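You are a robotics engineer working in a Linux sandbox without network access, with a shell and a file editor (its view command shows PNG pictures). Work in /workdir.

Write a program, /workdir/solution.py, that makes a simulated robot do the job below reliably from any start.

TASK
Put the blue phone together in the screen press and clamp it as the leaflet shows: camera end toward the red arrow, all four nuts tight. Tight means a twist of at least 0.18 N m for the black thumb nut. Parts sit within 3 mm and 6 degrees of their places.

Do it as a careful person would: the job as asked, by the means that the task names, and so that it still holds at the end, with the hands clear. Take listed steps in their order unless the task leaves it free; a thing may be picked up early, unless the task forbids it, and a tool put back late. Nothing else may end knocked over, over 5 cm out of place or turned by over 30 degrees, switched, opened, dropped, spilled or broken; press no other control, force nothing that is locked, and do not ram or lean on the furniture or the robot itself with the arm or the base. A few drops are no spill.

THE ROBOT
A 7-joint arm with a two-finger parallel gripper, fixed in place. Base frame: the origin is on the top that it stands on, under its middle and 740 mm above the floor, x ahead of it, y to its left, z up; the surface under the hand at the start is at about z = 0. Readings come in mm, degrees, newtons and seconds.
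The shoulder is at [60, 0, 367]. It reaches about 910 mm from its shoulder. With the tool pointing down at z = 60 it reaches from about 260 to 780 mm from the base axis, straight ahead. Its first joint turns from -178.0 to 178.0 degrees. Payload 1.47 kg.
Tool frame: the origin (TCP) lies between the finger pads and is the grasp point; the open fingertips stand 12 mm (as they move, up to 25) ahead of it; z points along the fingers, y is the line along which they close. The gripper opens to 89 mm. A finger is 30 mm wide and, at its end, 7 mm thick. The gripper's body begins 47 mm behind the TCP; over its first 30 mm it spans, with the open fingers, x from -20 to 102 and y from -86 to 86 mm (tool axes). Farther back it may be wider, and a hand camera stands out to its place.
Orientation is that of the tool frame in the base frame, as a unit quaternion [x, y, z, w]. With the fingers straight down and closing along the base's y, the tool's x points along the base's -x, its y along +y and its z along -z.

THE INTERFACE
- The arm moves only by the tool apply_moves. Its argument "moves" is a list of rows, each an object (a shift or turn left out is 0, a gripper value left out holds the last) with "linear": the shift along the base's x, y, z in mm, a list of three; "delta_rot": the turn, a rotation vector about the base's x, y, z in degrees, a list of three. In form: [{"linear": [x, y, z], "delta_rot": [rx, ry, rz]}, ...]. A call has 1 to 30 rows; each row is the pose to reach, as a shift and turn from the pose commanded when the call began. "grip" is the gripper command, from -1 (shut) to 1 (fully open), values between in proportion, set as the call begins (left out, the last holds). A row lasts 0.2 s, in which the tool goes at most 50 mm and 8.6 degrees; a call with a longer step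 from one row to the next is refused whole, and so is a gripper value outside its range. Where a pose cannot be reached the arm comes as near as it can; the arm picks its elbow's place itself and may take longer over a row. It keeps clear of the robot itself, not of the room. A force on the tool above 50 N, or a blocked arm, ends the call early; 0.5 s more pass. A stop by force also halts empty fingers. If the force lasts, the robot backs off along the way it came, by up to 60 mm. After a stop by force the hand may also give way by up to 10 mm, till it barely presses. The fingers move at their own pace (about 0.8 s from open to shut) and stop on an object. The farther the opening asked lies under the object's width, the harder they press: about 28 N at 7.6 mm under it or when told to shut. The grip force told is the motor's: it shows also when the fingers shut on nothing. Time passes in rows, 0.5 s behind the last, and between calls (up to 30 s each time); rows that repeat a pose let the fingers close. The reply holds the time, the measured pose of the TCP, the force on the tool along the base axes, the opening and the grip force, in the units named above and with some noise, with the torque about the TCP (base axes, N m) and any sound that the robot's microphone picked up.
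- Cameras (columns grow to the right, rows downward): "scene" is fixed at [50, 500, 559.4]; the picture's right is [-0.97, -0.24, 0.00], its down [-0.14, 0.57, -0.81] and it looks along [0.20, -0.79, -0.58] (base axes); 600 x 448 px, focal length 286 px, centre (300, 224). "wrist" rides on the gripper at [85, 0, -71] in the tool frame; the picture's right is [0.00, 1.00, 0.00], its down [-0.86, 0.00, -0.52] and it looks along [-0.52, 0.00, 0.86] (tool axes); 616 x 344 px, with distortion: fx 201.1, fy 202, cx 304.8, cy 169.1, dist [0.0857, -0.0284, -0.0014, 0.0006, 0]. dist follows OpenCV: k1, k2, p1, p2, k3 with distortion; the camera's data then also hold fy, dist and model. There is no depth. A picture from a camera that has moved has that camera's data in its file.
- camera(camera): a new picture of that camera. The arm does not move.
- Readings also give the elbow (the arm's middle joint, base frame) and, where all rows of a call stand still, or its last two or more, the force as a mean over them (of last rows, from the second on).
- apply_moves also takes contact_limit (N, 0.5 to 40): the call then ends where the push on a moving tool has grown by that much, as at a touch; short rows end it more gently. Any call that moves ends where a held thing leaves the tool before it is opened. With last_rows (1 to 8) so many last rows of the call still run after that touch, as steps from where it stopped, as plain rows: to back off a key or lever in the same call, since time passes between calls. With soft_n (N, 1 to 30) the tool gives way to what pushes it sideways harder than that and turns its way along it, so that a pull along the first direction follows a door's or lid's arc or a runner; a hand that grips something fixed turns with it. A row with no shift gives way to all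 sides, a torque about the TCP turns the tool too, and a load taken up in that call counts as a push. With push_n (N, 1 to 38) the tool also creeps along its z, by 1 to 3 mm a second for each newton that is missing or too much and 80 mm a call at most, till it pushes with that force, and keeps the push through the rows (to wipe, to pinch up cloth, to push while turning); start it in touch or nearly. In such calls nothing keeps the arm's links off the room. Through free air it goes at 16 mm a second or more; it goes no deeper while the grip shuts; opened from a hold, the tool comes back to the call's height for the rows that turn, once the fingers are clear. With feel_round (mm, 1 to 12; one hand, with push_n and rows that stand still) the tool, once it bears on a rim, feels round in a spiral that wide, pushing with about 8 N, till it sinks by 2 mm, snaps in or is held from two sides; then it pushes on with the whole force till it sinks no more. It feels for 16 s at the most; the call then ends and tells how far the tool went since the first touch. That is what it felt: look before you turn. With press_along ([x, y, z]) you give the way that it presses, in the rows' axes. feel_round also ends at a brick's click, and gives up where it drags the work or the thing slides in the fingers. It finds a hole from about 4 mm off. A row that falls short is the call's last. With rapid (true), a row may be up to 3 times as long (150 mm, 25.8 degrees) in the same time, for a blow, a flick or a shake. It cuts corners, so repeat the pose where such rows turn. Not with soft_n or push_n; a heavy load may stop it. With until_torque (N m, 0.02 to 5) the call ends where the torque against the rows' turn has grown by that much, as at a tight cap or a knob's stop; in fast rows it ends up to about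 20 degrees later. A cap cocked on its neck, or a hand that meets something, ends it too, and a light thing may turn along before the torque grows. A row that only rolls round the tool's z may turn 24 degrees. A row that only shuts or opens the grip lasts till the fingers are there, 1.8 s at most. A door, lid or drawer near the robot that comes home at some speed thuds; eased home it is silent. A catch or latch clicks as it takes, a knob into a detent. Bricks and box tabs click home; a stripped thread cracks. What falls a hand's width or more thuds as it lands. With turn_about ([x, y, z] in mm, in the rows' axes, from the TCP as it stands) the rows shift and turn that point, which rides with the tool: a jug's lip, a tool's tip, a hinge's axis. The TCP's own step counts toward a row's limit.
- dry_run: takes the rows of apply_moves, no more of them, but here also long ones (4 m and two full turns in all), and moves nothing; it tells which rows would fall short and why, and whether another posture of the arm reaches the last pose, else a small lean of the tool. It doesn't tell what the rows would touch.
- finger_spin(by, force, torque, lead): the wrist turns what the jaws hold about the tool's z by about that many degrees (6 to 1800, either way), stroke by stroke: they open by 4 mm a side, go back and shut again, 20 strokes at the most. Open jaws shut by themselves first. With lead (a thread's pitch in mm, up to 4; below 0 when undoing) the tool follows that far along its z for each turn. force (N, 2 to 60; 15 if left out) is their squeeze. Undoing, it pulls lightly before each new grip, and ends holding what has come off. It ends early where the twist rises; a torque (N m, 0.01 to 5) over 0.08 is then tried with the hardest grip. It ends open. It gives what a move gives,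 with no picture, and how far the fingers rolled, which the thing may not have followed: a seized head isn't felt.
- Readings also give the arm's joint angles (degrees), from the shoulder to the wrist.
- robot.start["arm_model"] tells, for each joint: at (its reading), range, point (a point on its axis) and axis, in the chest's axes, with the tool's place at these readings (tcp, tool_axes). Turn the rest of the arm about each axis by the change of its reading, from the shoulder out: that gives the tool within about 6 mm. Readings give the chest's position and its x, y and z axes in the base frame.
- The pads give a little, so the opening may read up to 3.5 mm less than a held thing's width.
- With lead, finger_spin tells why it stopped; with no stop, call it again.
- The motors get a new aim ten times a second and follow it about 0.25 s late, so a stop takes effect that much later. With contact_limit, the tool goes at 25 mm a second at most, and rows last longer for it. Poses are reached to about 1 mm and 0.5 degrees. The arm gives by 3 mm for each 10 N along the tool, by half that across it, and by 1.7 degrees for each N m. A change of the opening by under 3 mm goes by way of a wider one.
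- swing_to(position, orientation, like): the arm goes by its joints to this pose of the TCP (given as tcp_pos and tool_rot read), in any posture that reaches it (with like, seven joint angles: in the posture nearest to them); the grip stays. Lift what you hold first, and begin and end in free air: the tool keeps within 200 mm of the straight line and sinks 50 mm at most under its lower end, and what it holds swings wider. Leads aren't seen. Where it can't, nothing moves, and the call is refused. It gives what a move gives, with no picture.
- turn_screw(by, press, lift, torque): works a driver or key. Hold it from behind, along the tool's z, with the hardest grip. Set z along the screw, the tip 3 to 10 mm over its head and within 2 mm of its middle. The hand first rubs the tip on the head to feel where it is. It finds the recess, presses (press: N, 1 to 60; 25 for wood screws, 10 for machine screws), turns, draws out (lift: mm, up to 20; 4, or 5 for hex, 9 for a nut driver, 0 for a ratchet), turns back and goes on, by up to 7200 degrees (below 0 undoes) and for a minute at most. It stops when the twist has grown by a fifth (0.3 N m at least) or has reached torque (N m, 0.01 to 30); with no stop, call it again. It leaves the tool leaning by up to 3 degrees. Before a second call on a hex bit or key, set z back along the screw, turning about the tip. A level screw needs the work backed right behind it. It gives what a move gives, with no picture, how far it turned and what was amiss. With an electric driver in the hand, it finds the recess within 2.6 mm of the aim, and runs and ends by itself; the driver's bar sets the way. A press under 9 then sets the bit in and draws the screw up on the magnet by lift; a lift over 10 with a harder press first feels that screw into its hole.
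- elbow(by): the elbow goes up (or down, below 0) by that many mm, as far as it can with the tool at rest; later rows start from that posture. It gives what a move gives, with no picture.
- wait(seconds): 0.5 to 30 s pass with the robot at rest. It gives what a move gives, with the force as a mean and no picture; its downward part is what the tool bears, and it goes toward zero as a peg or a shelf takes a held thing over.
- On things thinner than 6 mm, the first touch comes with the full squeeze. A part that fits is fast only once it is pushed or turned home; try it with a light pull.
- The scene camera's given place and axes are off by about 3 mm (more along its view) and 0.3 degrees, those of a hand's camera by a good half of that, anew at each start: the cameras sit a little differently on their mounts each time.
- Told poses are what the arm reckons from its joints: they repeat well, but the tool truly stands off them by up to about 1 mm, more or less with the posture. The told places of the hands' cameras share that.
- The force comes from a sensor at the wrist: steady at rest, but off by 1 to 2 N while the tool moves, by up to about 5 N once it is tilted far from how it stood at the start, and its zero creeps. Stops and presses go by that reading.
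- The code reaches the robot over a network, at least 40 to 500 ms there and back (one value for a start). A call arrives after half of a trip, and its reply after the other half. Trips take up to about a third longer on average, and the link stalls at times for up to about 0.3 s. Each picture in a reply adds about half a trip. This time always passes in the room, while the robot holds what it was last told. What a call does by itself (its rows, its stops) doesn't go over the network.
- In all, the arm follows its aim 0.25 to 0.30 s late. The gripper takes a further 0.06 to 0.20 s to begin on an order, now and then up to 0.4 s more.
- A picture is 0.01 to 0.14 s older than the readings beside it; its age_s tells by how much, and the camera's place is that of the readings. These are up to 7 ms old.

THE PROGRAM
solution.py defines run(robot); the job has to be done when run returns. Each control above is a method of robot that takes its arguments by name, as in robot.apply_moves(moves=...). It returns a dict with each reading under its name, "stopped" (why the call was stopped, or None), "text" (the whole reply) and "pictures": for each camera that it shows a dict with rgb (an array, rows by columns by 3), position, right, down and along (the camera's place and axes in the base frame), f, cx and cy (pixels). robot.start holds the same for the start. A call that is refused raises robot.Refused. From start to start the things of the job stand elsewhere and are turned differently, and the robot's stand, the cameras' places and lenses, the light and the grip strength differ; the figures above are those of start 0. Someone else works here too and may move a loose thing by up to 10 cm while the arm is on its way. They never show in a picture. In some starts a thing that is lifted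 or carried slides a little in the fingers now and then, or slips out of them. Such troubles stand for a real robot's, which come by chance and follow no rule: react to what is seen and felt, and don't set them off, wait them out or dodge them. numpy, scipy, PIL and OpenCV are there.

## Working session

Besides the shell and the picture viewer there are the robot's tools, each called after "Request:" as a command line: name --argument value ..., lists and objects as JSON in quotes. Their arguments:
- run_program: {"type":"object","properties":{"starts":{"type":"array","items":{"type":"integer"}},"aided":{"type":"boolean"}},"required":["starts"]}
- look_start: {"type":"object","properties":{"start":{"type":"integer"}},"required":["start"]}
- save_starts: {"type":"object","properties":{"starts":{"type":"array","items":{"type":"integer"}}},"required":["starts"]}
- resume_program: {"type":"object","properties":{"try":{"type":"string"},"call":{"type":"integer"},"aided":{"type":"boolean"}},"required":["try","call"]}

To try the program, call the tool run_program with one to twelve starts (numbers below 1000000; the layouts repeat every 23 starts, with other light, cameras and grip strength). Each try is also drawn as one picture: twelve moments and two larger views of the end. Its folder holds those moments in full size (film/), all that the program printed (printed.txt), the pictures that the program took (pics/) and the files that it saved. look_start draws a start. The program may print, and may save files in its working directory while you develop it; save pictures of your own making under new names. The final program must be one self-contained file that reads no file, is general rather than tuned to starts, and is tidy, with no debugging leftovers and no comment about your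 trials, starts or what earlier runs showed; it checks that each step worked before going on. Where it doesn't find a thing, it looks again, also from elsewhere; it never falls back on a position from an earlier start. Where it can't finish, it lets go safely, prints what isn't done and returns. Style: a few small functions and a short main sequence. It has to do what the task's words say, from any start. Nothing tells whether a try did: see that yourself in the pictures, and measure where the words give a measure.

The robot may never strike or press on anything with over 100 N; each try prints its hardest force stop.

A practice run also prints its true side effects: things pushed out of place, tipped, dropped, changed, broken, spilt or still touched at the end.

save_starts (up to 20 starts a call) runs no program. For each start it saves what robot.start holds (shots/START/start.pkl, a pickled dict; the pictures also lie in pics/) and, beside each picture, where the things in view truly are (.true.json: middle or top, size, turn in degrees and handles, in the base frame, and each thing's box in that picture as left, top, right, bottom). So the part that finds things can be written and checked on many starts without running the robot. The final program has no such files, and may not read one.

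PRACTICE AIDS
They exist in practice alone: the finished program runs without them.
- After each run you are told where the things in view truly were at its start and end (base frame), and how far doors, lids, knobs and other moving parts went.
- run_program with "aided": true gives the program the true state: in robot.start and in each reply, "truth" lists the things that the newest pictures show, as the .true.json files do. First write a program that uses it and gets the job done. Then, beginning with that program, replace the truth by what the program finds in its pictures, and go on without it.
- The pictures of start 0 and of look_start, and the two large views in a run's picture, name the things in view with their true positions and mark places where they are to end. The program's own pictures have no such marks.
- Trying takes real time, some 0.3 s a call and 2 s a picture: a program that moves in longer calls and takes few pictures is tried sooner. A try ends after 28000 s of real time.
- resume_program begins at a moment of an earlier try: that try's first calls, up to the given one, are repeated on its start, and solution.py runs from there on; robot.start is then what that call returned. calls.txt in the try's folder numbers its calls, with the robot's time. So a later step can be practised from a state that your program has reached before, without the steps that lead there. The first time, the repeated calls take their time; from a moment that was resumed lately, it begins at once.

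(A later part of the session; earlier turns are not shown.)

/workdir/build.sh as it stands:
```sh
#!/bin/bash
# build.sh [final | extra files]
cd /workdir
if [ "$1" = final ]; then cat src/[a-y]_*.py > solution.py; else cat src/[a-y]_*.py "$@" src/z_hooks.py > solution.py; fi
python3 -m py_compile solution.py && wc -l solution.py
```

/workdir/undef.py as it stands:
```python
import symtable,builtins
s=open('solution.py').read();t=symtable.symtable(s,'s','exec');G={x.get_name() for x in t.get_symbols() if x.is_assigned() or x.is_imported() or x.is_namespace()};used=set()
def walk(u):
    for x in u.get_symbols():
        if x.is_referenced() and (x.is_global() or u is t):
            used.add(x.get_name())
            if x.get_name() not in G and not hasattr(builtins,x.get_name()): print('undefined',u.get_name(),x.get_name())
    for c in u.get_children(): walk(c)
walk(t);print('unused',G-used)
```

View /workdir/tmp/a.png

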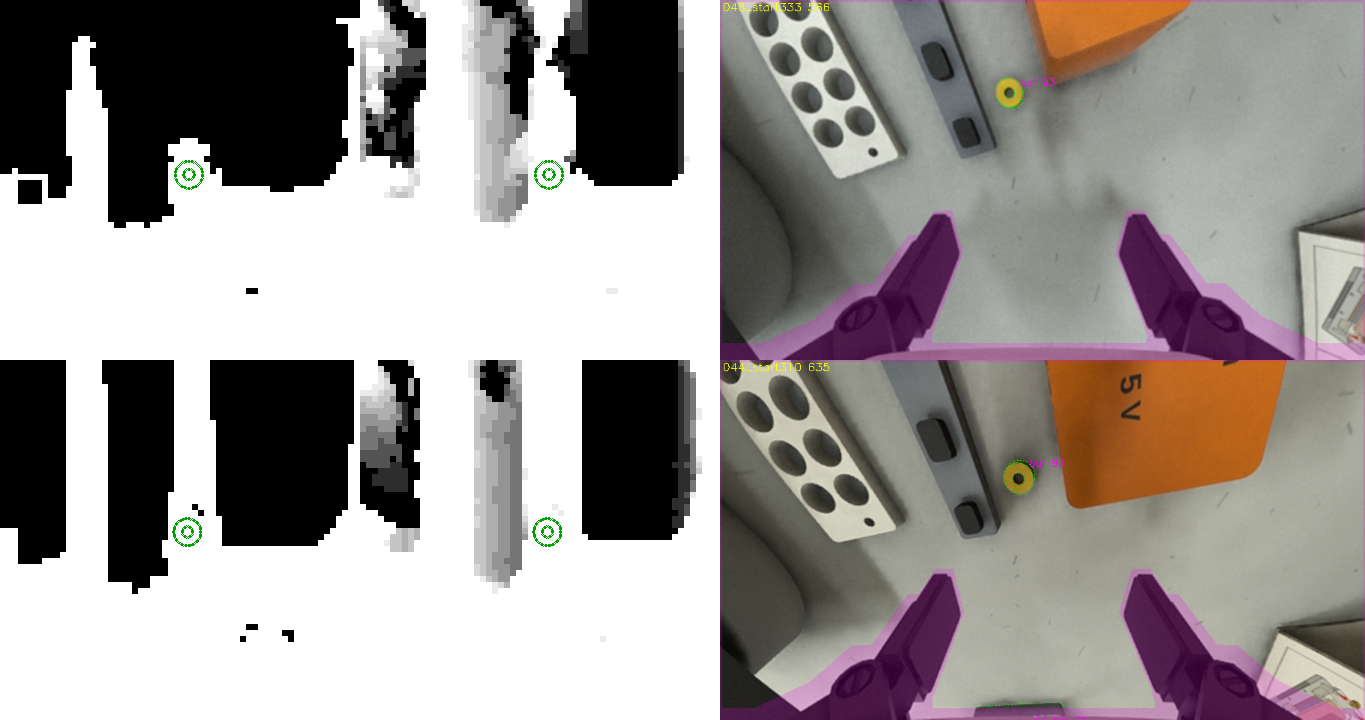

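```bash
cd /workdir && ./build.sh && wc -l solution.py && python3 undef.py && ls src && ls runs | tail -5
```

```text
2049 solution.py
2049 solution.py
unused set()
a_geom.py
b_vision.py
c_arm.py
d_plan.py
e_survey.py
f_grasp.py
g_handle.py
z_hooks.py
048_start336
048_start337
048_start338
048_start339
048_start340
```

```bash
cd /workdir && cat src/g_handle.py
```

```text
# ---------------------------------------------------------------- handling parts


def look_down_on(arm, bench, thing):
    roll = np.clip(to_polar(arm.hand)[3], -60, 60) + RANDOM.uniform(-25, 25)
    return look_at(arm, bench, thing.pose[:3, 3], 130 + 1.2 * thing.kind.shape.size, roll)


def inspect(arm, bench, thing):
    """Looks down on where a part was last seen; returns the view, and the part as it lies now."""
    view, found, count = look_down_on(arm, bench, thing), thing, len(bench.loose(thing.kind))
    was_there = thing.sureness > 0.62 or bench.astray(thing)
    if not bench.astray(thing):
        take_stock(bench, view, thing.pose[:3, 3] * (1 - UP), 125)
        found = min(bench.loose(thing.kind), key=lambda other: apart(thing, other), default=None)
    if found and apart(thing, found) < 20:
        if measure(found, [view], bench.besides(found)) > SURE:
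            bench.unmap(found)
            return view, found
        bench.things.remove(found)
    if len(bench.loose(thing.kind)) < count and was_there:
        raise Lost(thing, "is gone")
    raise Setback(f"the {thing.kind.name} is not where it seemed to be")


def choose(arm, bench, seat):
    """The loose part to use for a seat: one that has gone astray, else the surest and handiest."""
    def effort(thing):
        grasp = plan_grasp(bench, thing, seat, bench.besides(thing))
        doubt = ramp(thing.sureness, 0.75, 0.5)
        return min(grasp.cost if grasp else 15, 15) + 40 * doubt - 100 * bench.astray(thing)

    return min(bench.loose(seat.kind), key=effort)


def close_in(arm, bench, thing, seat, views):
    """Brings the open hand to just short of a part, measuring it again there; returns the grasp."""
    others, last = bench.besides(thing), None
    for _ in range(6):
        grasp = plan_grasp(bench, thing, seat, others, last)
        if not grasp:
            break
        if last and unlike(grasp.hand, last.hand) < 9:
            return grasp
        with bench.trying(grasp):
            arm.set_fingers(grasp.opening)
            if travel(arm, bench, [grasp.hand @ STAND_OFF], then=inv(STAND_OFF)) is None:
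                bench.failed_grasps.append(grasp.hand)
                continue
            views, last, now = views[-1:] + [arm.look()], grasp, copy(thing)
            if min(measure(now, views, others), refine(now, views[-1:], STILL, others).sureness) < FAINT:
                raise Setback(f"the {thing.kind.name} has moved")
        thing.pose = now.pose
    raise Setback(f"no way to take the {thing.kind.name}")


def pick(arm, bench, thing, grasp):
    """Goes in, feeling for the ground if the part is thin, closes the fingers and lifts."""
    if abs(arm.opening - grasp.opening) > 2:
        arm.set_fingers(grasp.opening)
    unloaded = arm.force
    if not arm.follow([grasp.hand @ STAND_OFF, *line(grasp.hand @ STAND_OFF, grasp.hand, 3.5)], contact_limit=4):
        if norm(arm.force - unloaded) < 1.5:
            arm.move(grasp.hand, step=1.5, contact_limit=4)
    low = (carry(thing.pose, thing.kind.shape.rim)[:, 2].max() < 6.5
           or carry(grasp.hand, finger_corners(grasp.width))[:, 2].min() < 0.5)
    if arm.arrived and (low or by_shield(thing, grasp.width)):
        swing = tip_depth(grasp.width) - tip_depth(arm.opening)
        arm.move(at(z=-swing - 3.5) @ grasp.hand, step=0.6, contact_limit=2)
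        arm.move(at(z=swing - (2.5 if low else 0.5)) @ arm.hand)    # the tips scrape along as they shut
    elif arm.arrived:
        arm.settle(grasp.hand, (1 if thing.kind.period else 0.3, 1, 0.5))
    if (arm.hand - grasp.hand)[2, 3] < 2.5:
        shallow = grip_depth(thing, grasp.hand[None], grasp.width)[0] < 1.6
        arm.set_fingers(grasp.width - (3.2 if shallow else 10))     # a hard squeeze would press a thin edge out
        if -4 < arm.opening - grasp.width < 2:
            arm.load, arm.hold = thing, inv(grasp.hand) @ thing.pose
            arm.hold[[0, 2], 3] -= carry(inv(grasp.hand), arm.hand[:3, 3])[[0, 2]]
            if any(arm.move(lifted, step=5, contact_limit=12) for lifted in [at(z=14) @ arm.aim] * 2):
                return
        arm.load = None
        arm.set_fingers(grasp.opening)
    bench.failed_grasps.append(grasp.hand)
    arm.move(grasp.hand @ STAND_OFF)
    raise Setback(f"the fingers missed the {thing.kind.name}")


def check_hold(arm):
    """Measures how the part sits in the fingers now; returns the view."""
    view = arm.look()
    from_hand = copy(view)
    from_hand.hand = at()
    turn = 0.4 if arm.load.kind.period else 0.01
    same, slid = Thing(arm.load.kind, arm.hold), Thing(arm.load.kind, arm.hold)
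    same.sureness = fit_edges(same, [from_hand], [1, 0.2, 0.15, 0.1, 0.1, turn])
    search_pose(slid, [from_hand], np.array([3.5, 0.3, 3, 0.5, 6, turn]), ignore="pale")
    slid.sureness = fit_edges(slid, [from_hand], [3, 0.2, 3, 0.5, 4, turn])
    before, after = (from_hand.project(slid.kind.shape.rim, hold) for hold in (arm.hold, slid.pose))
    has_slid = slid.sureness > same.sureness + 0.1 and np.median(norm(after - before, axis=1)) > 3
    trust = 0.4 if same.kind.shape.small else 1     # the fingers hide much of a small part
    arm.hold = slid.pose if has_slid else nudge(arm.hold, trust * between(arm.hold, same.pose))
    arm.load.pose = arm.hand @ arm.hold
    if has_slid:
        raise Setback(f"the {slid.kind.name} has slid in the fingers")
    return view


def release(arm, bench):
    """Opens the fingers as far as there is room, and draws the hand back."""
    thing, arm.load = arm.load, None
    gaps = [gap for gap in (12, 7) if room(arm.hand[None], hand_balls(arm.opening + gap), bench.besides(thing))[0] > 0]
    arm.set_fingers(arm.opening + max(gaps, default=4.5))
    arm.move(arm.aim @ STAND_OFF, step=12)


def put_aside(arm, bench):
    """Lays the held part on a free patch of the bench."""
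    above = travel(arm, bench, at(z=22) @ free_places(arm, bench), lower=22)
    if above is None:
        raise Setback(f"no place to put the {arm.load.kind.name} down")
    arm.move(at(z=-26) @ above, step=2.5, contact_limit=3)
    thing = arm.load
    release(arm, bench)
    if thing.tumbled:
        raise Lost(thing, "may have toppled")


def slide_leaflet(arm, bench, leaflet, shift):
    """Pushes a leaflet sideways by its edge with the shut fingers, and looks where it stands then."""
    way = np.sign(shift)
    push = [*leaflet.pose[:3, 0] * (shift + 22 * way), 0, 0, 0]
    starts = np.array([leaflet.pose @ pose((-247 * way, y, 0), (lean, slant, 0)) @ DOWN @ at(z=-8, yaw=roll)
                       for slant, y, lean, roll in product((0, -20, 20), (0, -50), (-25, -5, -40), (0, 180))])
    good = True
    for hands in (starts, pose(push[:3]) @ starts):
        good &= in_reach(hands) & (strain(hands) < 0.5) & bench.clears(hands, hand_balls(0), 40)
        good &= room(hands, hand_balls(0), bench.besides(leaflet)) > 10
    good &= room(starts, hand_balls(0), [leaflet]) > 12
    arm.set_fingers(0)
    start = travel(arm, bench, starts[good][:6])
    if start is None:
        raise Setback("the leaflet's edge is out of reach")
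    arm.move(nudge(start, push), step=4, contact_limit=10)
    gone = between(start, arm.hand)[:3] - 22 * way * leaflet.pose[:3, 0]
    arm.move(nudge(start, [*gone, 0, 0, 0]), step=10)
    arm.move(arm.aim @ at(z=-60))
    leaflet.pose = pose(gone) @ leaflet.pose
    nearby = nudge(leaflet.pose, RANDOM.normal(size=(6000, 6)) * [12, 12, 0, 0, 0, 3])
    leaflet.pose = fit_leaflet(nearby, look_round(arm, bench, carry(leaflet.pose, (0, -150, 0)), 380) or [arm.look()])


def make_room(arm, bench, thing):
    """Slides a leaflet aside if it keeps the hand from the part; returns whether it had to."""
    leaflet = min(bench.homes, key=lambda other: apart(thing, other))
    shift = leaflet_shift(bench, thing, leaflet) if apart(thing, leaflet) < 400 else 0
    with suppress(Setback):
        if abs(shift) > 10:
            slide_leaflet(arm, bench, leaflet, shift)
    return abs(shift) > 10


def put_leaflets_back(arm, bench):
    for (leaflet, home), _ in product(bench.homes.items(), range(3)):
        with suppress(Setback):
            if abs(leaflet.local(home)[0]) > 12:
                slide_leaflet(arm, bench, leaflet, leaflet.local(home)[0])
    if any(norm(leaflet.local(home)) > 40 for leaflet, home in bench.homes.items()):
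        print("Not done: put the leaflet back.")


def push_level(arm, bench, thing):
    """Pushes a screen that leans with a long edge on the bench up onto its rest; returns whether it did."""
    slope = thing.pose[2, 1]
    low_edge = carry(thing.pose, (0, -28.5 * np.sign(slope), 0))
    if thing.kind is not SCREEN or abs(slope) < 0.1 or low_edge[2] > 2.5:
        return False
    uphill = at(*low_edge[:2], yaw=yaw_of(thing.pose) + 90 * np.sign(slope))
    starts = np.array([uphill @ at(-14, 0, tip_depth(0) + 4, roll) @ DOWN for roll in (90, -90)])
    arm.set_fingers(0)
    start = travel(arm, bench, starts[np.argsort(wrist_roll(starts))], lower=4)
    if start is None:
        return False
    arm.move(at(z=-6.5) @ start, step=0.6, contact_limit=2)
    arm.move(pose(29 * uphill[:3, 0]) @ arm.hand, step=2, contact_limit=6)
    arm.move(start, step=6)
    arm.move(start @ STAND_OFF)
    return True


def drag_nearer(arm, bench, thing):
    """Draws a part that lies too far out for a grasp inward under the shut fingertips; returns whether it did."""
    rim = carry(thing.pose, thing.kind.shape.rim)
    top = at(*thing.pose[:2, 3], rim[:, 2].max()) @ DOWN
    if stretch(top) < 635:
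        return False
    radius, azimuth, height, *_ = to_polar(top)
    grasp = plan_grasp(bench, thing, None, bench.fixed)
    if grasp and (height > 6.5 or tilt_of(grasp.hand) > 160):    # a leaning hand gets little hold on a thin part
        return False
    starts = from_polar([(radius, azimuth, 0, roll, lean, 0) for lean in range(-10, -60, -10) for roll in (90, -90, 0)])
    tips = carry(starts, finger_corners(0))
    lowest = np.take_along_axis(tips, np.argsort(tips[..., 2:], 1)[:, :2], 1).mean(1)
    starts = pose(top[:3, 3] + 8 * UP - lowest) @ starts
    arm.set_fingers(0)
    start = travel(arm, bench, starts[in_reach(starts) & (strain(starts) < 0.3)], lower=12)
    if start is None:
        return False
    way = min((carry(at(yaw=azimuth + aside), (-45, 0, 0)) for aside in (0, 20, -20, 40, -40)),
              key=lambda way: bench.read(bench.heights, np.r_[rim + way / 2, rim + way]).sum())
    arm.move(at(z=-height - 10) @ start, step=1.2, contact_limit=2.5)
    arm.move(pose(way) @ arm.aim, step=3, push_n=4, press_along=[0, 0, -1])
    arm.move(at(z=25) @ arm.aim)
    thing.pose = pose(way) @ thing.pose
    return True


def aim_at_seat(arm, bench, seat):
    """From a picture of the held part over its seat: the pose of the hand that seats it."""
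    view, known = check_hold(arm), seat.base(bench)
    base = copy(known)
    fit_edges(base, [view], [0.3, 0.3, 0.1, 0.02, 0.02, 0.05], bench.besides(known), windows=(2, 1.5, 1, 1))
    hands = seat.hands(base, arm.hold, arm.opening)
    return hands[unlike(hands, arm.hand).argmin()]


def insert(arm, bench, seat):
    """Carries the held part over its seat and lowers it in, feeling for the way if it catches."""
    kind = seat.kind
    hands = seat_hands(bench, seat, arm.hold, arm.opening)[:3]
    clear = kind.mouth + 9 - (hands @ arm.hold)[:, 2, 3].min(initial=kind.mouth)
    if travel_anyhow(arm, bench, at(z=clear) @ hands, lower=clear) is None:
        raise Setback(f"the {kind.name} does not get to its place as it is held")
    for _ in range(3):
        goal = aim_at_seat(arm, bench, seat)
        arm.move(at(z=clear - 3) @ goal, contact_limit=6)
        if seat.holder is BODY:
            arm.move(goal, step=2, contact_limit=3)
            return arm.settle(goal, (0.2, 0.4, 0.5))
        arm.move(at(z=-2) @ goal, step=2, contact_limit=4)
        if kind is NUT:
            arm.move(at(z=-0.7) @ arm.aim)
            spin_tight(arm, arm.hold, most=1)   # one stroke, for the thread to catch
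            return tighten(arm, bench, seat)
        if (arm.hand - goal)[2, 3] > 1.5:
            arm.follow([arm.aim] * 3, push_n=8, feel_round=3)
        if (arm.hand - goal)[2, 3] < 2.2:
            return None
        arm.move(at(z=clear + (goal - arm.hand)[2, 3]) @ arm.hand, step=6)
    raise Setback(f"the {kind.name} does not go in")


def press_home(arm, bench, thing, seat):
    """Feels with shut fingers whether a part is down in the phone body, and slides it in if it is not."""
    place = seat.poses(seat.base(bench))[0]
    hands = place @ pose((seat.kind.shape.height + tip_depth(0)) * UP, np.outer([90, -90, 0, 180], UP)) @ DOWN
    aside = (thing.pose - place)[:3, 3] * (1 - UP)
    hands = pose(aside + 14 * UP) @ hands[np.argsort(wrist_roll(hands) + [0, 0, 99, 99])]
    arm.set_fingers(0)
    above = travel_anyhow(arm, bench, hands, lower=14)
    if above is None:
        return False
    goal = pose(-aside - 14 * UP) @ above
    for _ in range(4):
        empty = arm.move(at(z=-17.7) @ above, step=1.2, contact_limit=2.5)
        down = (arm.hand - goal)[2, 3] < 1.5
        if not down:
            arm.move(pose((goal - arm.aim)[:3, 3] * (1 - UP)) @ arm.aim, step=1, push_n=5)
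            above = at(z=14) @ goal
        if (arm.hand - goal)[2, 3] > 1.5:
            arm.follow([arm.aim] * 3, push_n=5, feel_round=3)
        arm.follow([at(z=8) @ arm.aim, above])
        if down:
            return not empty
    return False


def stroke_round(arm, hold):
    """Poses of the hand three degrees apart, clockwise round the nut, over half a turn or as far as it gets."""
    ways = []
    for sense in (UP, -UP):
        hands = arm.aim @ hold @ pose(turn=np.outer(np.arange(3, 181, 3), sense)) @ inv(hold)
        hands = hands[np.cumsum(~in_reach(hands) | (stretch(hands) < min(125, stretch(arm.aim) - 1))) == 0]
        while len(hands) and not arm.can_follow(hands[::-3][::-1]):
            hands = hands[:-max(3, len(hands) // 5)]
        ways.append(hands[:-2])
    hands = np.array([*ways[0][::-1], arm.aim, *ways[1]])
    return hands[max(0, min(len(ways[0]) - 30, len(hands) - 60)):][:60]


def screw(arm, hands, post):
    """Grips the nut, follows a stroke, in small steps once it resists, and lets go; returns the greatest twist."""
    idle, twist = arm.twist, 0
    arm.set_fingers(0)
    while len(hands) and twist < 1.45 * TIGHT and arm.opening > 22 and arm.arrived:
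        step, hands = np.split(hands, [1 if twist > 0.6 * TIGHT else 11])
        arm.follow(step[::-2][::-1])
        twist = max(twist, arm.twist - idle + np.cross((arm.hand - post)[:3, 3], arm.force)[2] / 1000)
    if arm.opening < 22 or "force" in (arm.stopped or ""):
        raise Setback("the fingers find no hold on the nut")
    arm.set_fingers(38)
    return twist - max(arm.twist - idle, 0)


def spin_tight(arm, hold, most=3000):
    """Turns the nut between the fingers by so many degrees at most; returns the twist if it came tight, else 0."""
    arm.load, hands, post = None, stroke_round(arm, hold), arm.aim @ hold
    try:
        for turned in range(0, most, max(3 * len(hands), 60)):
            if turned:
                arm.follow(hands[:unlike(hands, arm.aim).argmin() + 1:2][::-1])
            twist = screw(arm, hands[unlike(hands, arm.aim).argmin():], post)
            if twist > 1.2 * TIGHT:
                return twist
        return 0
    finally:
        arm.set_fingers(38)
        arm.move(arm.aim @ STAND_OFF, step=12)
        arm.lift_elbow()


def tighten(arm, bench, seat):
    """Puts the fingers round a nut that is on its post and turns it; returns the twist if it came tight, else 0."""
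    arm.set_fingers(38)
    for pitch in (0, LEAN, -LEAN):
        hold = inv(at(z=3 + abs(pitch) / 8) @ DOWN @ pose(turn=(0, pitch, 0)) @ at(z=-tip_depth(26)))
        above = travel_anyhow(arm, bench, seat_hands(bench, seat, hold, 26)[:3] @ STAND_OFF, then=inv(STAND_OFF))
        if above is not None:
            return spin_tight(arm, hold) if arm.move(above @ inv(STAND_OFF), step=4, contact_limit=4) else 0
    return 0


def misfit(arm, bench, thing, seat, allowed=2.6):
    """Looks at a part from two sides; returns its offset from the seat, 1 being as much as is allowed."""
    views, base = [arm.look(), look_down_on(arm, bench, thing)], seat.base(bench)
    if measure(thing, views, bench.besides(thing, bench.press)) < FAINT:
        return np.inf
    off = min((between(place, thing.pose) for place in seat.poses(base)), key=norm)
    return max(norm(off[:3]) / allowed, norm(off[3:5]) / 5, abs(off[5]) / 5 * bool(thing.kind.period))


def is_seated(arm, bench, thing, seat):
    """Whether the part is in its seat; one that is nearly there is helped in."""
    if seat.holder is BODY:
        off = misfit(arm, bench, thing, seat, allowed=6)
        if off > 2.5 or not press_home(arm, bench, thing, seat):
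            return False
        thing.pose = seat.poses(seat.base(bench))[0]
        return off < 1.5 or misfit(arm, bench, thing, seat, allowed=6) < 1.5
    off = misfit(arm, bench, thing, seat)
    if seat.kind is NUT and 1 < off < 4:
        return tighten(arm, bench, seat) and misfit(arm, bench, thing, seat) < 1
    return off < 1


def bring(arm, bench, thing, seat):
    """Takes a part to its seat, or else one step nearer: to a handier place, or clear of its neighbour."""
    view, thing = inspect(arm, bench, thing)
    if make_room(arm, bench, thing) or push_level(arm, bench, thing):
        view, thing = inspect(arm, bench, thing)
    if drag_nearer(arm, bench, thing):
        return
    blocker = in_the_way(bench, thing)
    if blocker:
        view, thing = inspect(arm, bench, blocker)
    grasp = close_in(arm, bench, thing, None if blocker else seat, [view])
    pick(arm, bench, thing, grasp)
    if not grasp.direct:
        put_aside(arm, bench)
        return
    insert(arm, bench, seat)
    if arm.load:
        release(arm, bench)
    thing.pose[2, 3] = seat.level(bench)


def fill(arm, bench, seat):
    """Gets a part into a seat, going by what is seen after each step and each setback."""
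    reason = "it does not sit right"
    for _ in range(20):
        if not bench.loose(seat.kind):
            search(arm, bench, seat.kind)
        try:
            if arm.load:
                put_aside(arm, bench)
            thing = choose(arm, bench, seat)
            if bench.on_press(thing) and not thing.tumbled and is_seated(arm, bench, thing, seat):
                thing.placed, thing.pose[2, 3] = True, seat.level(bench)
                return
            bring(arm, bench, thing, seat)
        except Lost as lost:
            reason, bench.things = lost, [thing for thing in bench.things if thing is not lost.thing]
            dropped_in = [at(z=lift) @ seat.poses(seat.base(bench))[0] for lift in (0, 4)
                          if lost.thing.kind is seat.kind and not seat.kind.shape.small]
            search_near(arm, bench, lost.thing.kind, lost.thing.pose[:3, 3], dropped_in)
        except (Setback, arm.robot.Refused) as setback:
            reason = setback
    raise Setback(reason)


def check_nut(arm, bench, seat):
    """Tries a nut once more, now that the others bear on the plate too."""
    for _ in range(3):
        with suppress(Setback, arm.robot.Refused):
            twist = tighten(arm, bench, seat)
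            if twist:
                return print(f"A nut is tight at {twist:.2f} N m.")
    raise Setback("a nut does not come tight")


def withdraw(arm, bench):
    """Lays down what is still held, and takes the hand away from the work."""
    for _ in range(3):
        with suppress(Setback, arm.robot.Refused):
            if arm.load:
                put_aside(arm, bench)
    with suppress(Setback, arm.robot.Refused):
        if arm.load:
            arm.move(at(z=-arm.aim[2, 3]) @ arm.aim, step=4, contact_limit=3)
            release(arm, bench)
        put_leaflets_back(arm, bench)
        look_at(arm, bench, bench.press.pose[:3, 3], 320)


def run(robot):
    arm, bench = Arm(robot), None
    steps = [(fill, seat, f"fit a {seat.kind.name}") for seat in SEATS]
    steps += [(check_nut, seat, "try a nut for tightness") for seat in SEATS if seat.kind is NUT]
    try:
        bench = find_press(arm)
        gauge_press(arm, bench)
        survey(arm, bench)
        while steps:
            action, seat, _ = steps[0]
            action(arm, bench, seat)
            steps.pop(0)
        print("The phone is assembled and clamped.")
    except Exception as trouble:    # whatever it is, the hand still has to let go safely
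        print(f"Stopped: {trouble}. Not done: {', '.join(name for _, _, name in steps)}.")
    if bench:
        withdraw(arm, bench)
```

```bash
cd /workdir && grep -n -i "setback\|buffer" runs/048_start333/log.txt | cut -c1-170 | tail -70; cat lg.sh
```

```text
1464:[721] > in_the_way  buffer(317.0,17.1,0.0 y0.0 t0.0)s0.95 
1465:[721] > plan_grasp  buffer(317.0,17.1,0.0 y0.0 t0.0)s0.95 None [press(241.0,-356.7,0.0 y-90.0 t0.0)s0.00 stand(0.0,0.0,0.0 y0.0 t0.0)s0.00 leaflets(624.5,255.6,0.0 y
1466:[721] < plan_grasp {hand=(311.6,15.7,30.1 y15.0 t152.0) width=18 opening=30 direct=False cost=21.98} buffer(317.0,17.1,0.0 y0.0 t0.0)s0.95 cpu 2.5
1467:[721] < in_the_way None buffer(317.0,17.1,0.0 y0.0 t0.0)s0.95 cpu 2.5
1468:[721] > close_in   buffer(317.0,17.1,0.0 y0.0 t0.0)s0.95 {kind=buffer place=(-86.0,40.0,46.4 y0.0 t0.0) holder=press} [] 
1469:[721] > plan_grasp  buffer(317.0,17.1,0.0 y0.0 t0.0)s0.95 {kind=buffer place=(-86.0,40.0,46.4 y0.0 t0.0) holder=press} [press(241.0,-356.7,0.0 y-90.0 t0.0)s0.00 stan
1470:[721] < plan_grasp {hand=(317.1,17.1,29.2 y-15.0 t164.0) width=18 opening=30 direct=True cost=18.64} buffer(317.0,17.1,0.0 y0.0 t0.0)s0.95 cpu 2.4
1475:[726] > plan_grasp  buffer(317.0,17.2,0.0 y0.0 t0.0)s0.95 {kind=buffer place=(-86.0,40.0,46.4 y0.0 t0.0) holder=press} [press(241.0,-356.7,0.0 y-90.0 t0.0)s0.00 stan
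1476:[726] < plan_grasp {hand=(317.2,17.1,29.2 y-15.0 t164.0) width=18 opening=30 direct=True cost=18.80} buffer(317.0,17.2,0.0 y0.0 t0.0)s0.95 cpu 2.5
1477:[726] < close_in {hand=(317.2,17.1,29.2 y-15.0 t164.0) width=18 opening=30 direct=True cost=18.80} buffer(317.0,17.2,0.0 y0.0 t0.0)s0.95 cpu 5.2
1478:[726] > pick   buffer(317.0,17.2,0.0 y0.0 t0.0)s0.95 {hand=(317.2,17.1,29.2 y-15.0 t164.0) width=18 opening=30 direct=True cost=18.80} 
1482:[729] ! pick Setback('the fingers missed the buffer')
1483:[729] > plan_grasp  buffer(317.0,17.2,0.0 y0.0 t0.0)s0.95 {kind=buffer place=(-86.0,40.0,46.4 y0.0 t0.0) holder=press} [press(241.0,-356.7,0.0 y-90.0 t0.0)s0.00 stan
1484:[729] < plan_grasp {hand=(319.9,14.3,26.5 y-45.0 t180.0) width=18 opening=25 direct=True cost=19.35} buffer(317.0,17.2,0.0 y0.0 t0.0)s0.95 cpu 2.5
1485:[729] > inspect   buffer(317.0,17.2,0.0 y0.0 t0.0)s0.95 
1489:[733] < inspect [ buffer(317.3,17.1,0.0 y0.0 t0.0)s0.91] buffer(317.3,17.1,0.0 y0.0 t0.0)s0.91 cpu 2.7
1490:[733] > leaflet_shift  buffer(317.3,17.1,0.0 y0.0 t0.0)s0.91 prop(551.1,255.8,131.0 y-89.8 t60.7)s0.00 
1491:[733] > plan_grasp  buffer(317.3,17.1,0.0 y0.0 t0.0)s0.91 None [press(241.0,-356.7,0.0 y-90.0 t0.0)s0.00 stand(0.0,0.0,0.0 y0.0 t0.0)s0.00 leaflets(624.5,255.6,0.0 y
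1492:[733] < plan_grasp {hand=(312.0,15.7,30.1 y15.0 t152.0) width=18 opening=30 direct=False cost=22.08} buffer(317.3,17.1,0.0 y0.0 t0.0)s0.91 cpu 2.3
1493:[733] < leaflet_shift -0.00 buffer(317.3,17.1,0.0 y0.0 t0.0)s0.91 prop(551.1,255.8,131.0 y-89.8 t60.7)s0.00 cpu 2.3
1494:[733] > push_level   buffer(317.3,17.1,0.0 y0.0 t0.0)s0.91 
1495:[733] < push_level False buffer(317.3,17.1,0.0 y0.0 t0.0)s0.91 cpu 0.0
1496:[733] > drag_nearer   buffer(317.3,17.1,0.0 y0.0 t0.0)s0.91 
1497:[733] < drag_nearer False buffer(317.3,17.1,0.0 y0.0 t0.0)s0.91 cpu 0.0
1498:[733] > in_the_way  buffer(317.3,17.1,0.0 y0.0 t0.0)s0.91 
1499:[733] > plan_grasp  buffer(317.3,17.1,0.0 y0.0 t0.0)s0.91 None [press(241.0,-356.7,0.0 y-90.0 t0.0)s0.00 stand(0.0,0.0,0.0 y0.0 t0.0)s0.00 leaflets(624.5,255.6,0.0 y
1500:[733] < plan_grasp {hand=(312.0,15.7,30.1 y15.0 t152.0) width=18 opening=30 direct=False cost=22.08} buffer(317.3,17.1,0.0 y0.0 t0.0)s0.91 cpu 2.6
1501:[733] < in_the_way None buffer(317.3,17.1,0.0 y0.0 t0.0)s0.91 cpu 2.6
1502:[733] > close_in   buffer(317.3,17.1,0.0 y0.0 t0.0)s0.91 {kind=buffer place=(-86.0,40.0,46.4 y0.0 t0.0) holder=press} [] 
1503:[733] > plan_grasp  buffer(317.3,17.1,0.0 y0.0 t0.0)s0.91 {kind=buffer place=(-86.0,40.0,46.4 y0.0 t0.0) holder=press} [press(241.0,-356.7,0.0 y-90.0 t0.0)s0.00 stan
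1504:[733] < plan_grasp {hand=(320.2,14.3,26.5 y-45.0 t180.0) width=18 opening=25 direct=True cost=19.33} buffer(317.3,17.1,0.0 y0.0 t0.0)s0.91 cpu 2.5
1509:[738] > plan_grasp  buffer(317.3,17.0,0.0 y0.0 t0.0)s0.91 {kind=buffer place=(-86.0,40.0,46.4 y0.0 t0.0) holder=press} [press(241.0,-356.7,0.0 y-90.0 t0.0)s0.00 stan
1510:[738] < plan_grasp {hand=(320.1,14.2,26.5 y-45.0 t180.0) width=18 opening=25 direct=True cost=19.30} buffer(317.3,17.0,0.0 y0.0 t0.0)s0.91 cpu 2.4
1511:[738] < close_in {hand=(320.1,14.2,26.5 y-45.0 t180.0) width=18 opening=25 direct=True cost=19.30} buffer(317.3,17.0,0.0 y0.0 t0.0)s0.91 cpu 5.0
1512:[738] > pick   buffer(317.3,17.0,0.0 y0.0 t0.0)s0.91 {hand=(320.1,14.2,26.5 y-45.0 t180.0) width=18 opening=25 direct=True cost=19.30} 
1515:[740] ! pick Setback('the fingers missed the buffer')
1516:[740] > plan_grasp  buffer(317.3,17.0,0.0 y0.0 t0.0)s0.91 {kind=buffer place=(-86.0,40.0,46.4 y0.0 t0.0) holder=press} [press(241.0,-356.7,0.0 y-90.0 t0.0)s0.00 stan
1517:[740] < plan_grasp {hand=(317.1,17.1,29.2 y165.0 t164.0) width=18 opening=30 direct=True cost=20.49} buffer(317.3,17.0,0.0 y0.0 t0.0)s0.91 cpu 2.5
1518:[740] > inspect   buffer(317.3,17.0,0.0 y0.0 t0.0)s0.91 
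1522:[744] < inspect [ buffer(316.8,17.3,0.0 y0.0 t0.0)s0.91] buffer(316.8,17.3,0.0 y0.0 t0.0)s0.91 cpu 3.0
1523:[744] > leaflet_shift  buffer(316.8,17.3,0.0 y0.0 t0.0)s0.91 prop(551.1,255.8,131.0 y-89.8 t60.7)s0.00 
1524:[744] > plan_grasp  buffer(316.8,17.3,0.0 y0.0 t0.0)s0.91 None [press(241.0,-356.7,0.0 y-90.0 t0.0)s0.00 stand(0.0,0.0,0.0 y0.0 t0.0)s0.00 leaflets(624.5,255.6,0.0 y
1525:[744] < plan_grasp {hand=(313.1,16.4,29.9 y15.0 t156.0) width=18 opening=30 direct=False cost=24.17} buffer(316.8,17.3,0.0 y0.0 t0.0)s0.91 cpu 2.3
1526:[744] < leaflet_shift -0.00 buffer(316.8,17.3,0.0 y0.0 t0.0)s0.91 prop(551.1,255.8,131.0 y-89.8 t60.7)s0.00 cpu 2.3
1527:[744] > push_level   buffer(316.8,17.3,0.0 y0.0 t0.0)s0.91 
1528:[744] < push_level False buffer(316.8,17.3,0.0 y0.0 t0.0)s0.91 cpu 0.0
1529:[744] > drag_nearer   buffer(316.8,17.3,0.0 y0.0 t0.0)s0.91 
1530:[744] < drag_nearer False buffer(316.8,17.3,0.0 y0.0 t0.0)s0.91 cpu 0.0
1531:[744] > in_the_way  buffer(316.8,17.3,0.0 y0.0 t0.0)s0.91 
1532:[744] > plan_grasp  buffer(316.8,17.3,0.0 y0.0 t0.0)s0.91 None [press(241.0,-356.7,0.0 y-90.0 t0.0)s0.00 stand(0.0,0.0,0.0 y0.0 t0.0)s0.00 leaflets(624.5,255.6,0.0 y
1533:[744] < plan_grasp {hand=(313.1,16.4,29.9 y15.0 t156.0) width=18 opening=30 direct=False cost=24.17} buffer(316.8,17.3,0.0 y0.0 t0.0)s0.91 cpu 2.5
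1534:[744] < in_the_way None buffer(316.8,17.3,0.0 y0.0 t0.0)s0.91 cpu 2.5
1535:[744] > close_in   buffer(316.8,17.3,0.0 y0.0 t0.0)s0.91 {kind=buffer place=(-86.0,40.0,46.4 y0.0 t0.0) holder=press} [] 
1536:[744] > plan_grasp  buffer(316.8,17.3,0.0 y0.0 t0.0)s0.91 {kind=buffer place=(-86.0,40.0,46.4 y0.0 t0.0) holder=press} [press(241.0,-356.7,0.0 y-90.0 t0.0)s0.00 stan
1537:[744] < plan_grasp {hand=(316.6,17.4,29.2 y165.0 t164.0) width=18 opening=30 direct=True cost=20.45} buffer(316.8,17.3,0.0 y0.0 t0.0)s0.91 cpu 2.4
1543:[750] > plan_grasp  buffer(316.7,17.5,0.0 y0.0 t0.0)s0.91 {kind=buffer place=(-86.0,40.0,46.4 y0.0 t0.0) holder=press} [press(241.0,-356.7,0.0 y-90.0 t0.0)s0.00 stan
1544:[750] < plan_grasp {hand=(316.5,17.5,29.2 y165.0 t164.0) width=18 opening=30 direct=True cost=20.47} buffer(316.7,17.5,0.0 y0.0 t0.0)s0.91 cpu 2.4
1545:[750] < close_in {hand=(316.5,17.5,29.2 y165.0 t164.0) width=18 opening=30 direct=True cost=20.47} buffer(316.7,17.5,0.0 y0.0 t0.0)s0.91 cpu 4.9
1546:[750] > pick   buffer(316.7,17.5,0.0 y0.0 t0.0)s0.91 {hand=(316.5,17.5,29.2 y165.0 t164.0) width=18 opening=30 direct=True cost=20.47} 
1551:[754] < pick None buffer(316.3,17.6,13.2 y-0.1 t0.4)s0.91 cpu 0.0
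1552:[754] > insert   {kind=buffer place=(-86.0,40.0,46.4 y0.0 t0.0) holder=press} 
1556:[758] > aim_at_seat   {kind=buffer place=(-86.0,40.0,46.4 y0.0 t0.0) holder=press} 
1567:[763] > plan_grasp  buffer(281.1,-269.8,46.4 y149.9 t0.2)s0.91 {kind=buffer place=(-86.0,40.0,46.4 y0.0 t0.0) holder=press} [press(241.0,-356.7,0.0 y-90.0 t0.0)s0.00
1568:[763] < plan_grasp {hand=(281.2,-269.8,72.9 y-105.1 t179.8) width=18 opening=30 direct=True cost=2.46} buffer(281.1,-269.8,46.4 y149.9 t0.2)s0.91 cpu 0.7
1569:[763] > misfit   buffer(281.1,-269.8,46.4 y149.9 t0.2)s0.91 {kind=buffer place=(-86.0,40.0,46.4 y0.0 t0.0) holder=press} 
1574:[768] < misfit 0.19 buffer(281.2,-270.3,46.4 y149.9 t0.0)s0.74 cpu 0.5
2626:[1618] end buffer(281.1,-442.2,46.4 y-59.9 t0.0)s0.75 (85.4,40.3,46.4 y30.1 t0.0) True
2627:[1618] end buffer(200.6,-270.8,46.4 y-60.1 t0.0)s0.70 (-85.8,-40.4,46.4 y29.9 t0.0) True
2628:[1618] end buffer(201.3,-443.4,46.4 y-75.0 t0.0)s0.75 (86.7,-39.6,46.4 y15.0 t0.0) True
2629:[1618] end buffer(281.2,-270.3,46.4 y149.9 t0.0)s0.74 (-86.5,40.2,46.4 y-120.1 t0.0) True
#!/bin/bash
# lg.sh RUN from to [width]
awk -v a=$2 -v b=$3 '{n=substr($1,2)+0; if (n>=a && n<=b) print}' runs/$1/log.txt | grep -v -e 'plan_grasp' -e in_the_way -e '> aim_at' -e 'release' -e recover -e 'dry every row' -e 'try_to' -e '> close_in' -e '> pick' -e '> inspect' -e "'grip': 1.0" -e '> misfit' -e ' fill' -e '> insert' -e '< put_' -e '< insert' | sed -e 's/apply_moves/mv/; s/(the readings are from after the stop); the commanded pose is now the measured one//; s/ \+/ /g; s/{kind=[^}]*}//; s/contact_limit/cl/; s/stops so far: [0-9]*, the hardest at [0-9]* N;\?//; s/the force on the tool changed by as much as was asked.*/touch/; s/ el [0-9.]*//; s/ cpu.*//; s/, /,/g; s/stopped in //' | cut -c1-${4:-190}
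```

```bash
cd /workdir && cat src/f_grasp.py
```

```text
# ---------------------------------------------------------------- choosing a grasp

@dataclass
class Seat:
    """Where a part belongs, in the frame of the press or of the phone body."""
    kind: Kind
    place: np.ndarray
    holder: Kind = PRESS

    def base(self, bench):
        return next(thing for thing in bench.besides() if thing.kind is self.holder and thing.placed)

    def poses(self, base):
        return base.pose @ self.place @ pose(turn=np.arange(0, 360, self.kind.period or 15)[:, None] * UP)

    def level(self, bench):
        return self.poses(self.base(bench))[0, 2, 3]

    def hands(self, base, hold, width):
        """Poses of the hand from which a part held like this is let go."""
        tips = carry(inv(hold), finger_corners(width))[:, 2].min()
        return at(z=max(0, self.kind.rim - tips)) @ self.poses(base) @ inv(hold)


SEATS = [
    *(Seat(BLOCK, at(59 * a, 27.4 * b, 12, np.angle(a + b * 1j, deg=True) - 45)) for a, b in CORNERS),
    Seat(PAD, at(z=12)), Seat(BODY, at(z=20)),
    Seat(BATTERY, at(-13.8, 0, 1.5), BODY), Seat(BOARD, at(39.4, 0, 1.5), BODY),
    Seat(SCREEN, at(z=28)), Seat(PAD, at(z=30.4)), Seat(PLATE, at(z=38.4)),
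    *(Seat(kind, at(86 * a, 40 * b, z)) for kind, z in ((BUFFER, 46.4), (NUT, 55.4)) for a, b in CORNERS)]


@dataclass
class Grasp:
    hand: np.ndarray
    width: float
    opening: float
    direct: bool        # whether the part can go to its seat without being put down on the way
    cost: float


def finger_corners(width, along=(15, -15)):
    return [(x, (width / 2 + 5) * side, tip_depth(width)) for x in along for side in (1, -1)]


@cache
def excess_pitch(kind, pitch):
    """How far from flat a part held at this pitch is let go, as the hand has to stay off the bench."""
    period = 180 if kind.reversible else 360
    pitch = (pitch - 10 + period / 2) % period - period / 2
    return pitch - np.clip(pitch, -46, 46)


def slants(kind, tumbled):
    """Rows of roll, pitch and sideways shift of the fingers on a part, with a cost."""
    if tumbled:
        return [(roll, pitch, shift, abs(roll) / 3 + abs(excess_pitch(kind, pitch)) / 12 + abs(shift) / 8)
                for roll, pitch, shift in product((0, 12, -12), range(-176, 180, 8), (0, 8, -8))]
    level = [(0, shift, (shift / 10) ** 2) for shift in (0, 4, -4, 8, -8, 11.5, -11.5)]
    steep = [(s * pitch, -s * shift, pitch / 10) for s, pitch, shift in product((1, -1), range(4, 57, 4), (0, 7, 12))]
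    return [(roll, pitch, shift, cost + abs(roll) / 3) for roll in (0, 7, -7, 14, -14, 21, -21)
            for pitch, shift, cost in level + steep if not (roll and pitch % 12)]


@cache
def grasp_table(kind, tumbled):
    """For each width: poses of the hand in the part's frame, their costs, and which are square."""
    roll, pitch, shift, cost = np.array(slants(kind, tumbled)).T
    slanted = DOWN @ pose(turn=np.outer(roll, (1, 0, 0))) @ pose(turn=np.outer(pitch, (0, 1, 0)))
    square, table = (pitch == 0) | ((abs(pitch) == LEAN) & (kind.period == 0)), {}
    square &= (roll == 0) & ((shift == 0) | (kind is not NUT))
    for (x, y, bite, direction, width), flip in product(kind.grips + kind.spare_grips * tumbled, (0, 180)):
        height = (kind.shape.slabs[0].foot + kind.shape.height) / 2 if tumbled else bite
        deeper = np.where(tumbled, 3, width / 2 * np.sin(np.radians(abs(roll))))
        local = at(x, y, height, direction + flip) @ slanted @ pose(np.c_[-shift, 0 * shift, deeper - tip_depth(width)])
        if not tumbled:     # fingers that stand over the part stay at the height of their bite
            tips = carry(local, finger_corners(width, np.linspace(-15, 15, 11)))
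            local[:, 2, 3] += ((bite - tips[..., 2]) * (kind.shape.outline_distance(tips) < 1)).max(1).clip(0)
        balls = np.r_[hand_balls(width + 6), hand_balls(width + 12)]
        fits = (kind.shape.distance(carry(local, balls[:, :3])) - balls[:, 3]).min(1) > -0.3
        table.setdefault(width, []).append((local[fits], cost[fits] + (x * x + y * y) / 625, square[fits]))
    return {width: [np.concatenate(column) for column in zip(*rows)] for width, rows in table.items()}


@cache
def edge_table(kind):
    """Like grasp_table, for pinching the upper edge of a long, flat part that leans on something."""
    thickness = kind.shape.height
    rows = np.array(list(product((0, 20, -20), (0, 12, -12), (0, 180), (0, 180))))
    local = [at(z=thickness / 2, yaw=side) @ pose((shift, 17, 0), (90 + roll, 0, 0))
             @ at(z=-tip_depth(thickness), yaw=flip) for shift, roll, side, flip in rows]
    return {thickness: [np.array(local), abs(rows[:, :2]).sum(1) / 12, np.ones(len(rows), bool)]}


def grip_depth(thing, hands, width):
    """How far the part reaches in between the finger pads, past their rounded edges."""
    x, up = np.array(list(product((0, 5, -5, 9, -9, 12, -12, 13.5, -13.5), np.geomspace(1.5, 18, 23)))).T
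    depths = []
    for side in (1, -1):
        points = np.c_[x, np.full(len(x), side * (width / 2 - 2)), tip_depth(width) - up]
        inside = thing.distance(carry(hands, points)) < 0
        depths.append((inside * np.minimum(up - 1.2, 15 - abs(x))).max(1))
    return np.min(depths, 0).clip(0, 5.5)


def by_shield(thing, width):
    """Whether the fingers stand on the main board, either side of its shield."""
    return thing.kind is BOARD and width < 30


def strain(hands):
    """A cost for poses near the limits of the arm."""
    return 4 * ramp(wrist_roll(hands), 135, 160) + ramp(stretch(hands), 632, 644) + 2 * ramp(stretch(hands), 160, 112)


def seat_hands(bench, seat, hold, width):
    """Those poses for letting go at the seat that are in reach and leave the fingers room, best first."""
    hands = seat.hands(seat.base(bench), hold, width)
    gaps = room(hands, hand_balls(width + 4), [thing for thing in bench.besides() if thing.placed] + bench.screens)
    least = 1.5 if seat.kind is BLOCK else -0.4     # a post stands right beside each block
    good = in_reach(hands) & (wrist_roll(hands) < 150) & (gaps > least)
    return hands[good][np.argsort(wrist_roll(hands[good]) - 20 * gaps[good].clip(0, 3))]


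def plan_grasp(bench, thing, seat, obstacles, near=None):
    """The best way to take a part, or None; seat is where it is to go next, if anywhere."""
    best, seat = None, None if thing.tumbled else seat
    table = grasp_table(thing.kind, thing.tumbled and thing.kind.shape.small)
    if thing.tumbled and thing.kind in (PAD, BODY, SCREEN) and abs(thing.pose[2, 1]) > 0.45:
        table = table | edge_table(thing.kind)
    for width, (local, cost, square) in table.items():
        hands = thing.pose @ local
        wanted = grip_depth(thing, hands[square], width).max()
        floor = 14 if bench.on_press(thing) else 1 if wanted > 3 else 0
        hands[:, 2, 3] += (floor - carry(hands, finger_corners(width))[..., 2].min(1)).clip(0)
        cost = cost + strain(hands) + thing.tumbled * (180 - tilt_of(hands)) / 40
        cost += 100 * ~(in_reach(hands) & in_reach(hands @ STAND_OFF))
        cost += 3 * by_shield(thing, width) * (thing.pose[2, 3] > 3)    # a raised board may tip
        for failed in bench.failed_grasps:
            same_line = (abs(hands[:, :3, 1] @ failed[:3, 1]) > 0.95) & (norm((hands - failed)[:, :3, 3], axis=1) < 25)
            cost += 3 * ramp(unlike(hands, failed), 30, 5) + 1.5 * same_line
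        if near:
            cost += ramp(unlike(hands, near.hand), 3, 12)
        for batch in np.array_split(np.argsort(cost), len(cost) // 60 + 1):
            if cost[batch[0]] > (best.cost if best else 50):
                break
            depth = grip_depth(thing, hands[batch], width) / wanted
            crowding, openings = crowding_of(bench, hands[batch], width, obstacles)
            totals = cost[batch] + crowding + 8 * ramp(depth, 0.95, 0.35) + 100 * (depth < 0.35)
            for k, total, opening in sorted(zip(batch, totals, openings), key=lambda row: row[1]):
                if total < (best.cost if best else 50):
                    direct = bool(seat and square[k] and len(seat_hands(bench, seat, inv(local[k]), width)))
                    grasp = Grasp(hands[k], width, opening, direct, total + 5 * (not direct))
                    best = grasp if not best or grasp.cost < best.cost else best
    return best


def crowding_of(bench, hands, width, obstacles):
    """For each grasp: a cost for how tight and blind the way in is, and the opening that suits it best."""
    openings, costs = width + np.array([12, 7, 4]), []
    for opening, cost in zip(openings, (0, 0.8, 2.5)):
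        balls = hand_balls(opening)
        gap = np.min([room(hands @ at(z=-back), balls, obstacles) for back in (0, 15, 35)], 0)
        overlap = bench.overlap(hands, balls) + bench.overlap(hands, balls + [0, 0, 0, 4]) / 20
        costs.append(cost + 4 * ramp(gap, 3.5, 0) + 100 * (gap < 0) + 4 * np.sqrt(overlap))
    line_of_sight = np.linspace((10, 0, 8, 4), (50, 0, -52, 4), 6)
    return np.min(costs, 0) + 3 * ramp(bench.overlap(hands, line_of_sight), 0, 1), openings[np.argmin(costs, 0)]


def in_the_way(bench, thing):
    """A loose part that has to be moved before this one can be taken, or None."""
    neighbours = [other for other in bench.loose() if other is not thing and other.sureness > 0.6]
    for other in neighbours:
        rim = thing.local(carry(other.pose, other.kind.shape.rim))
        over = rim[thing.kind.shape.outline_distance(rim) < -2.5]
        if len(over) and over[:, 2].mean() > thing.kind.shape.slabs[0].top / 2 + 1:
            return other
    if neighbours and not plan_grasp(bench, thing, None, bench.besides(thing)):
        grasp = plan_grasp(bench, thing, None, bench.besides(thing, *neighbours))
        if grasp:
            return min(neighbours, key=lambda other: room(grasp.hand[None], hand_balls(grasp.opening), [other])[0])
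    return None


def leaflet_shift(bench, thing, leaflet):
    """How far the leaflet has to slide along its own width to leave room for taking a part."""
    way, others = -np.sign(leaflet.local(thing.pose[:3, 3])[0]), bench.besides(leaflet, *bench.loose())
    most = max(0, 115 + way * leaflet.local(bench.homes[leaflet])[0])
    for shift, spare in ((0, 4), (40, 20), (60, 25), (80, 25), (most, 5)):
        moved = Thing(PROP, leaflet.pose @ at(way * (shift - spare)))
        if shift <= most and plan_grasp(bench, thing, None, others + [moved]):
            return way * shift
    return 0


def laying_hand(kind, hold):
    """The pose of the hand that sets a part held like this down at the origin, as flat as it can."""
    hand = DOWN @ inv(hold) if kind.reversible and hold[2, 2] > 0.18 * hold[0, 2] else inv(hold)
    if abs(hand[2, 1]) > 0.9:   # pinched by its edge
        hand = pose(turn=(138 - tilt_of(hand)) * np.cross(UP, hand[:3, 2])) @ hand
    pitch = np.degrees(np.arctan2(hand[2, 0], -hand[2, 2]))
    hand = pose(turn=-excess_pitch(kind, pitch) * hand[:3, 1]) @ hand
    return at(z=-carry(hand @ hold, kind.shape.rim)[:, 2].min()) @ hand


def free_places(arm, bench):
    """Poses of the hand that lay what it holds on a free patch of the bench, best first."""
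    size = arm.load.kind.shape.size
    covered = np.any([bench.covered_by(thing) for thing in bench.besides(arm.load, *bench.screens)], 0)
    space = cv2.distanceTransform((bench.bare & ~covered).astype("u1"), cv2.DIST_L2, 5) * bench.CELL - size
    cells = RANDOM.permutation(np.argwhere(space > min(10, space.max() - 8)))[:1500]
    cells = tuple(np.resize(cells, (1500, 2)).T)
    flat = pose(bench.grid[cells], RANDOM.uniform(-180, 180, (1500, 1)) * UP)
    hands, again = flat @ laying_hand(arm.load.kind, arm.hold), flat @ at(z=25) @ DOWN
    cost = (unlike(hands, arm.hand) / 150 + 3 * ramp(space[cells], 40, 10) + 3 * ramp(wrist_roll(hands), 100, 150)
            + 5 * ramp(abs(stretch(again) - 410), 130, 230) + 5 * ramp(abs(stretch(hands) - 410), 130, 230))
    if arm.load.kind.period == 360:
        cost += 3 * ramp(abs(wrist_roll(again) - 90), 30, 70)
    good = in_reach(hands) & (room(hands, hand_balls(89), bench.besides(arm.load)) > 8)
    return hands[good][np.argsort(cost[good])][:40:8]
```

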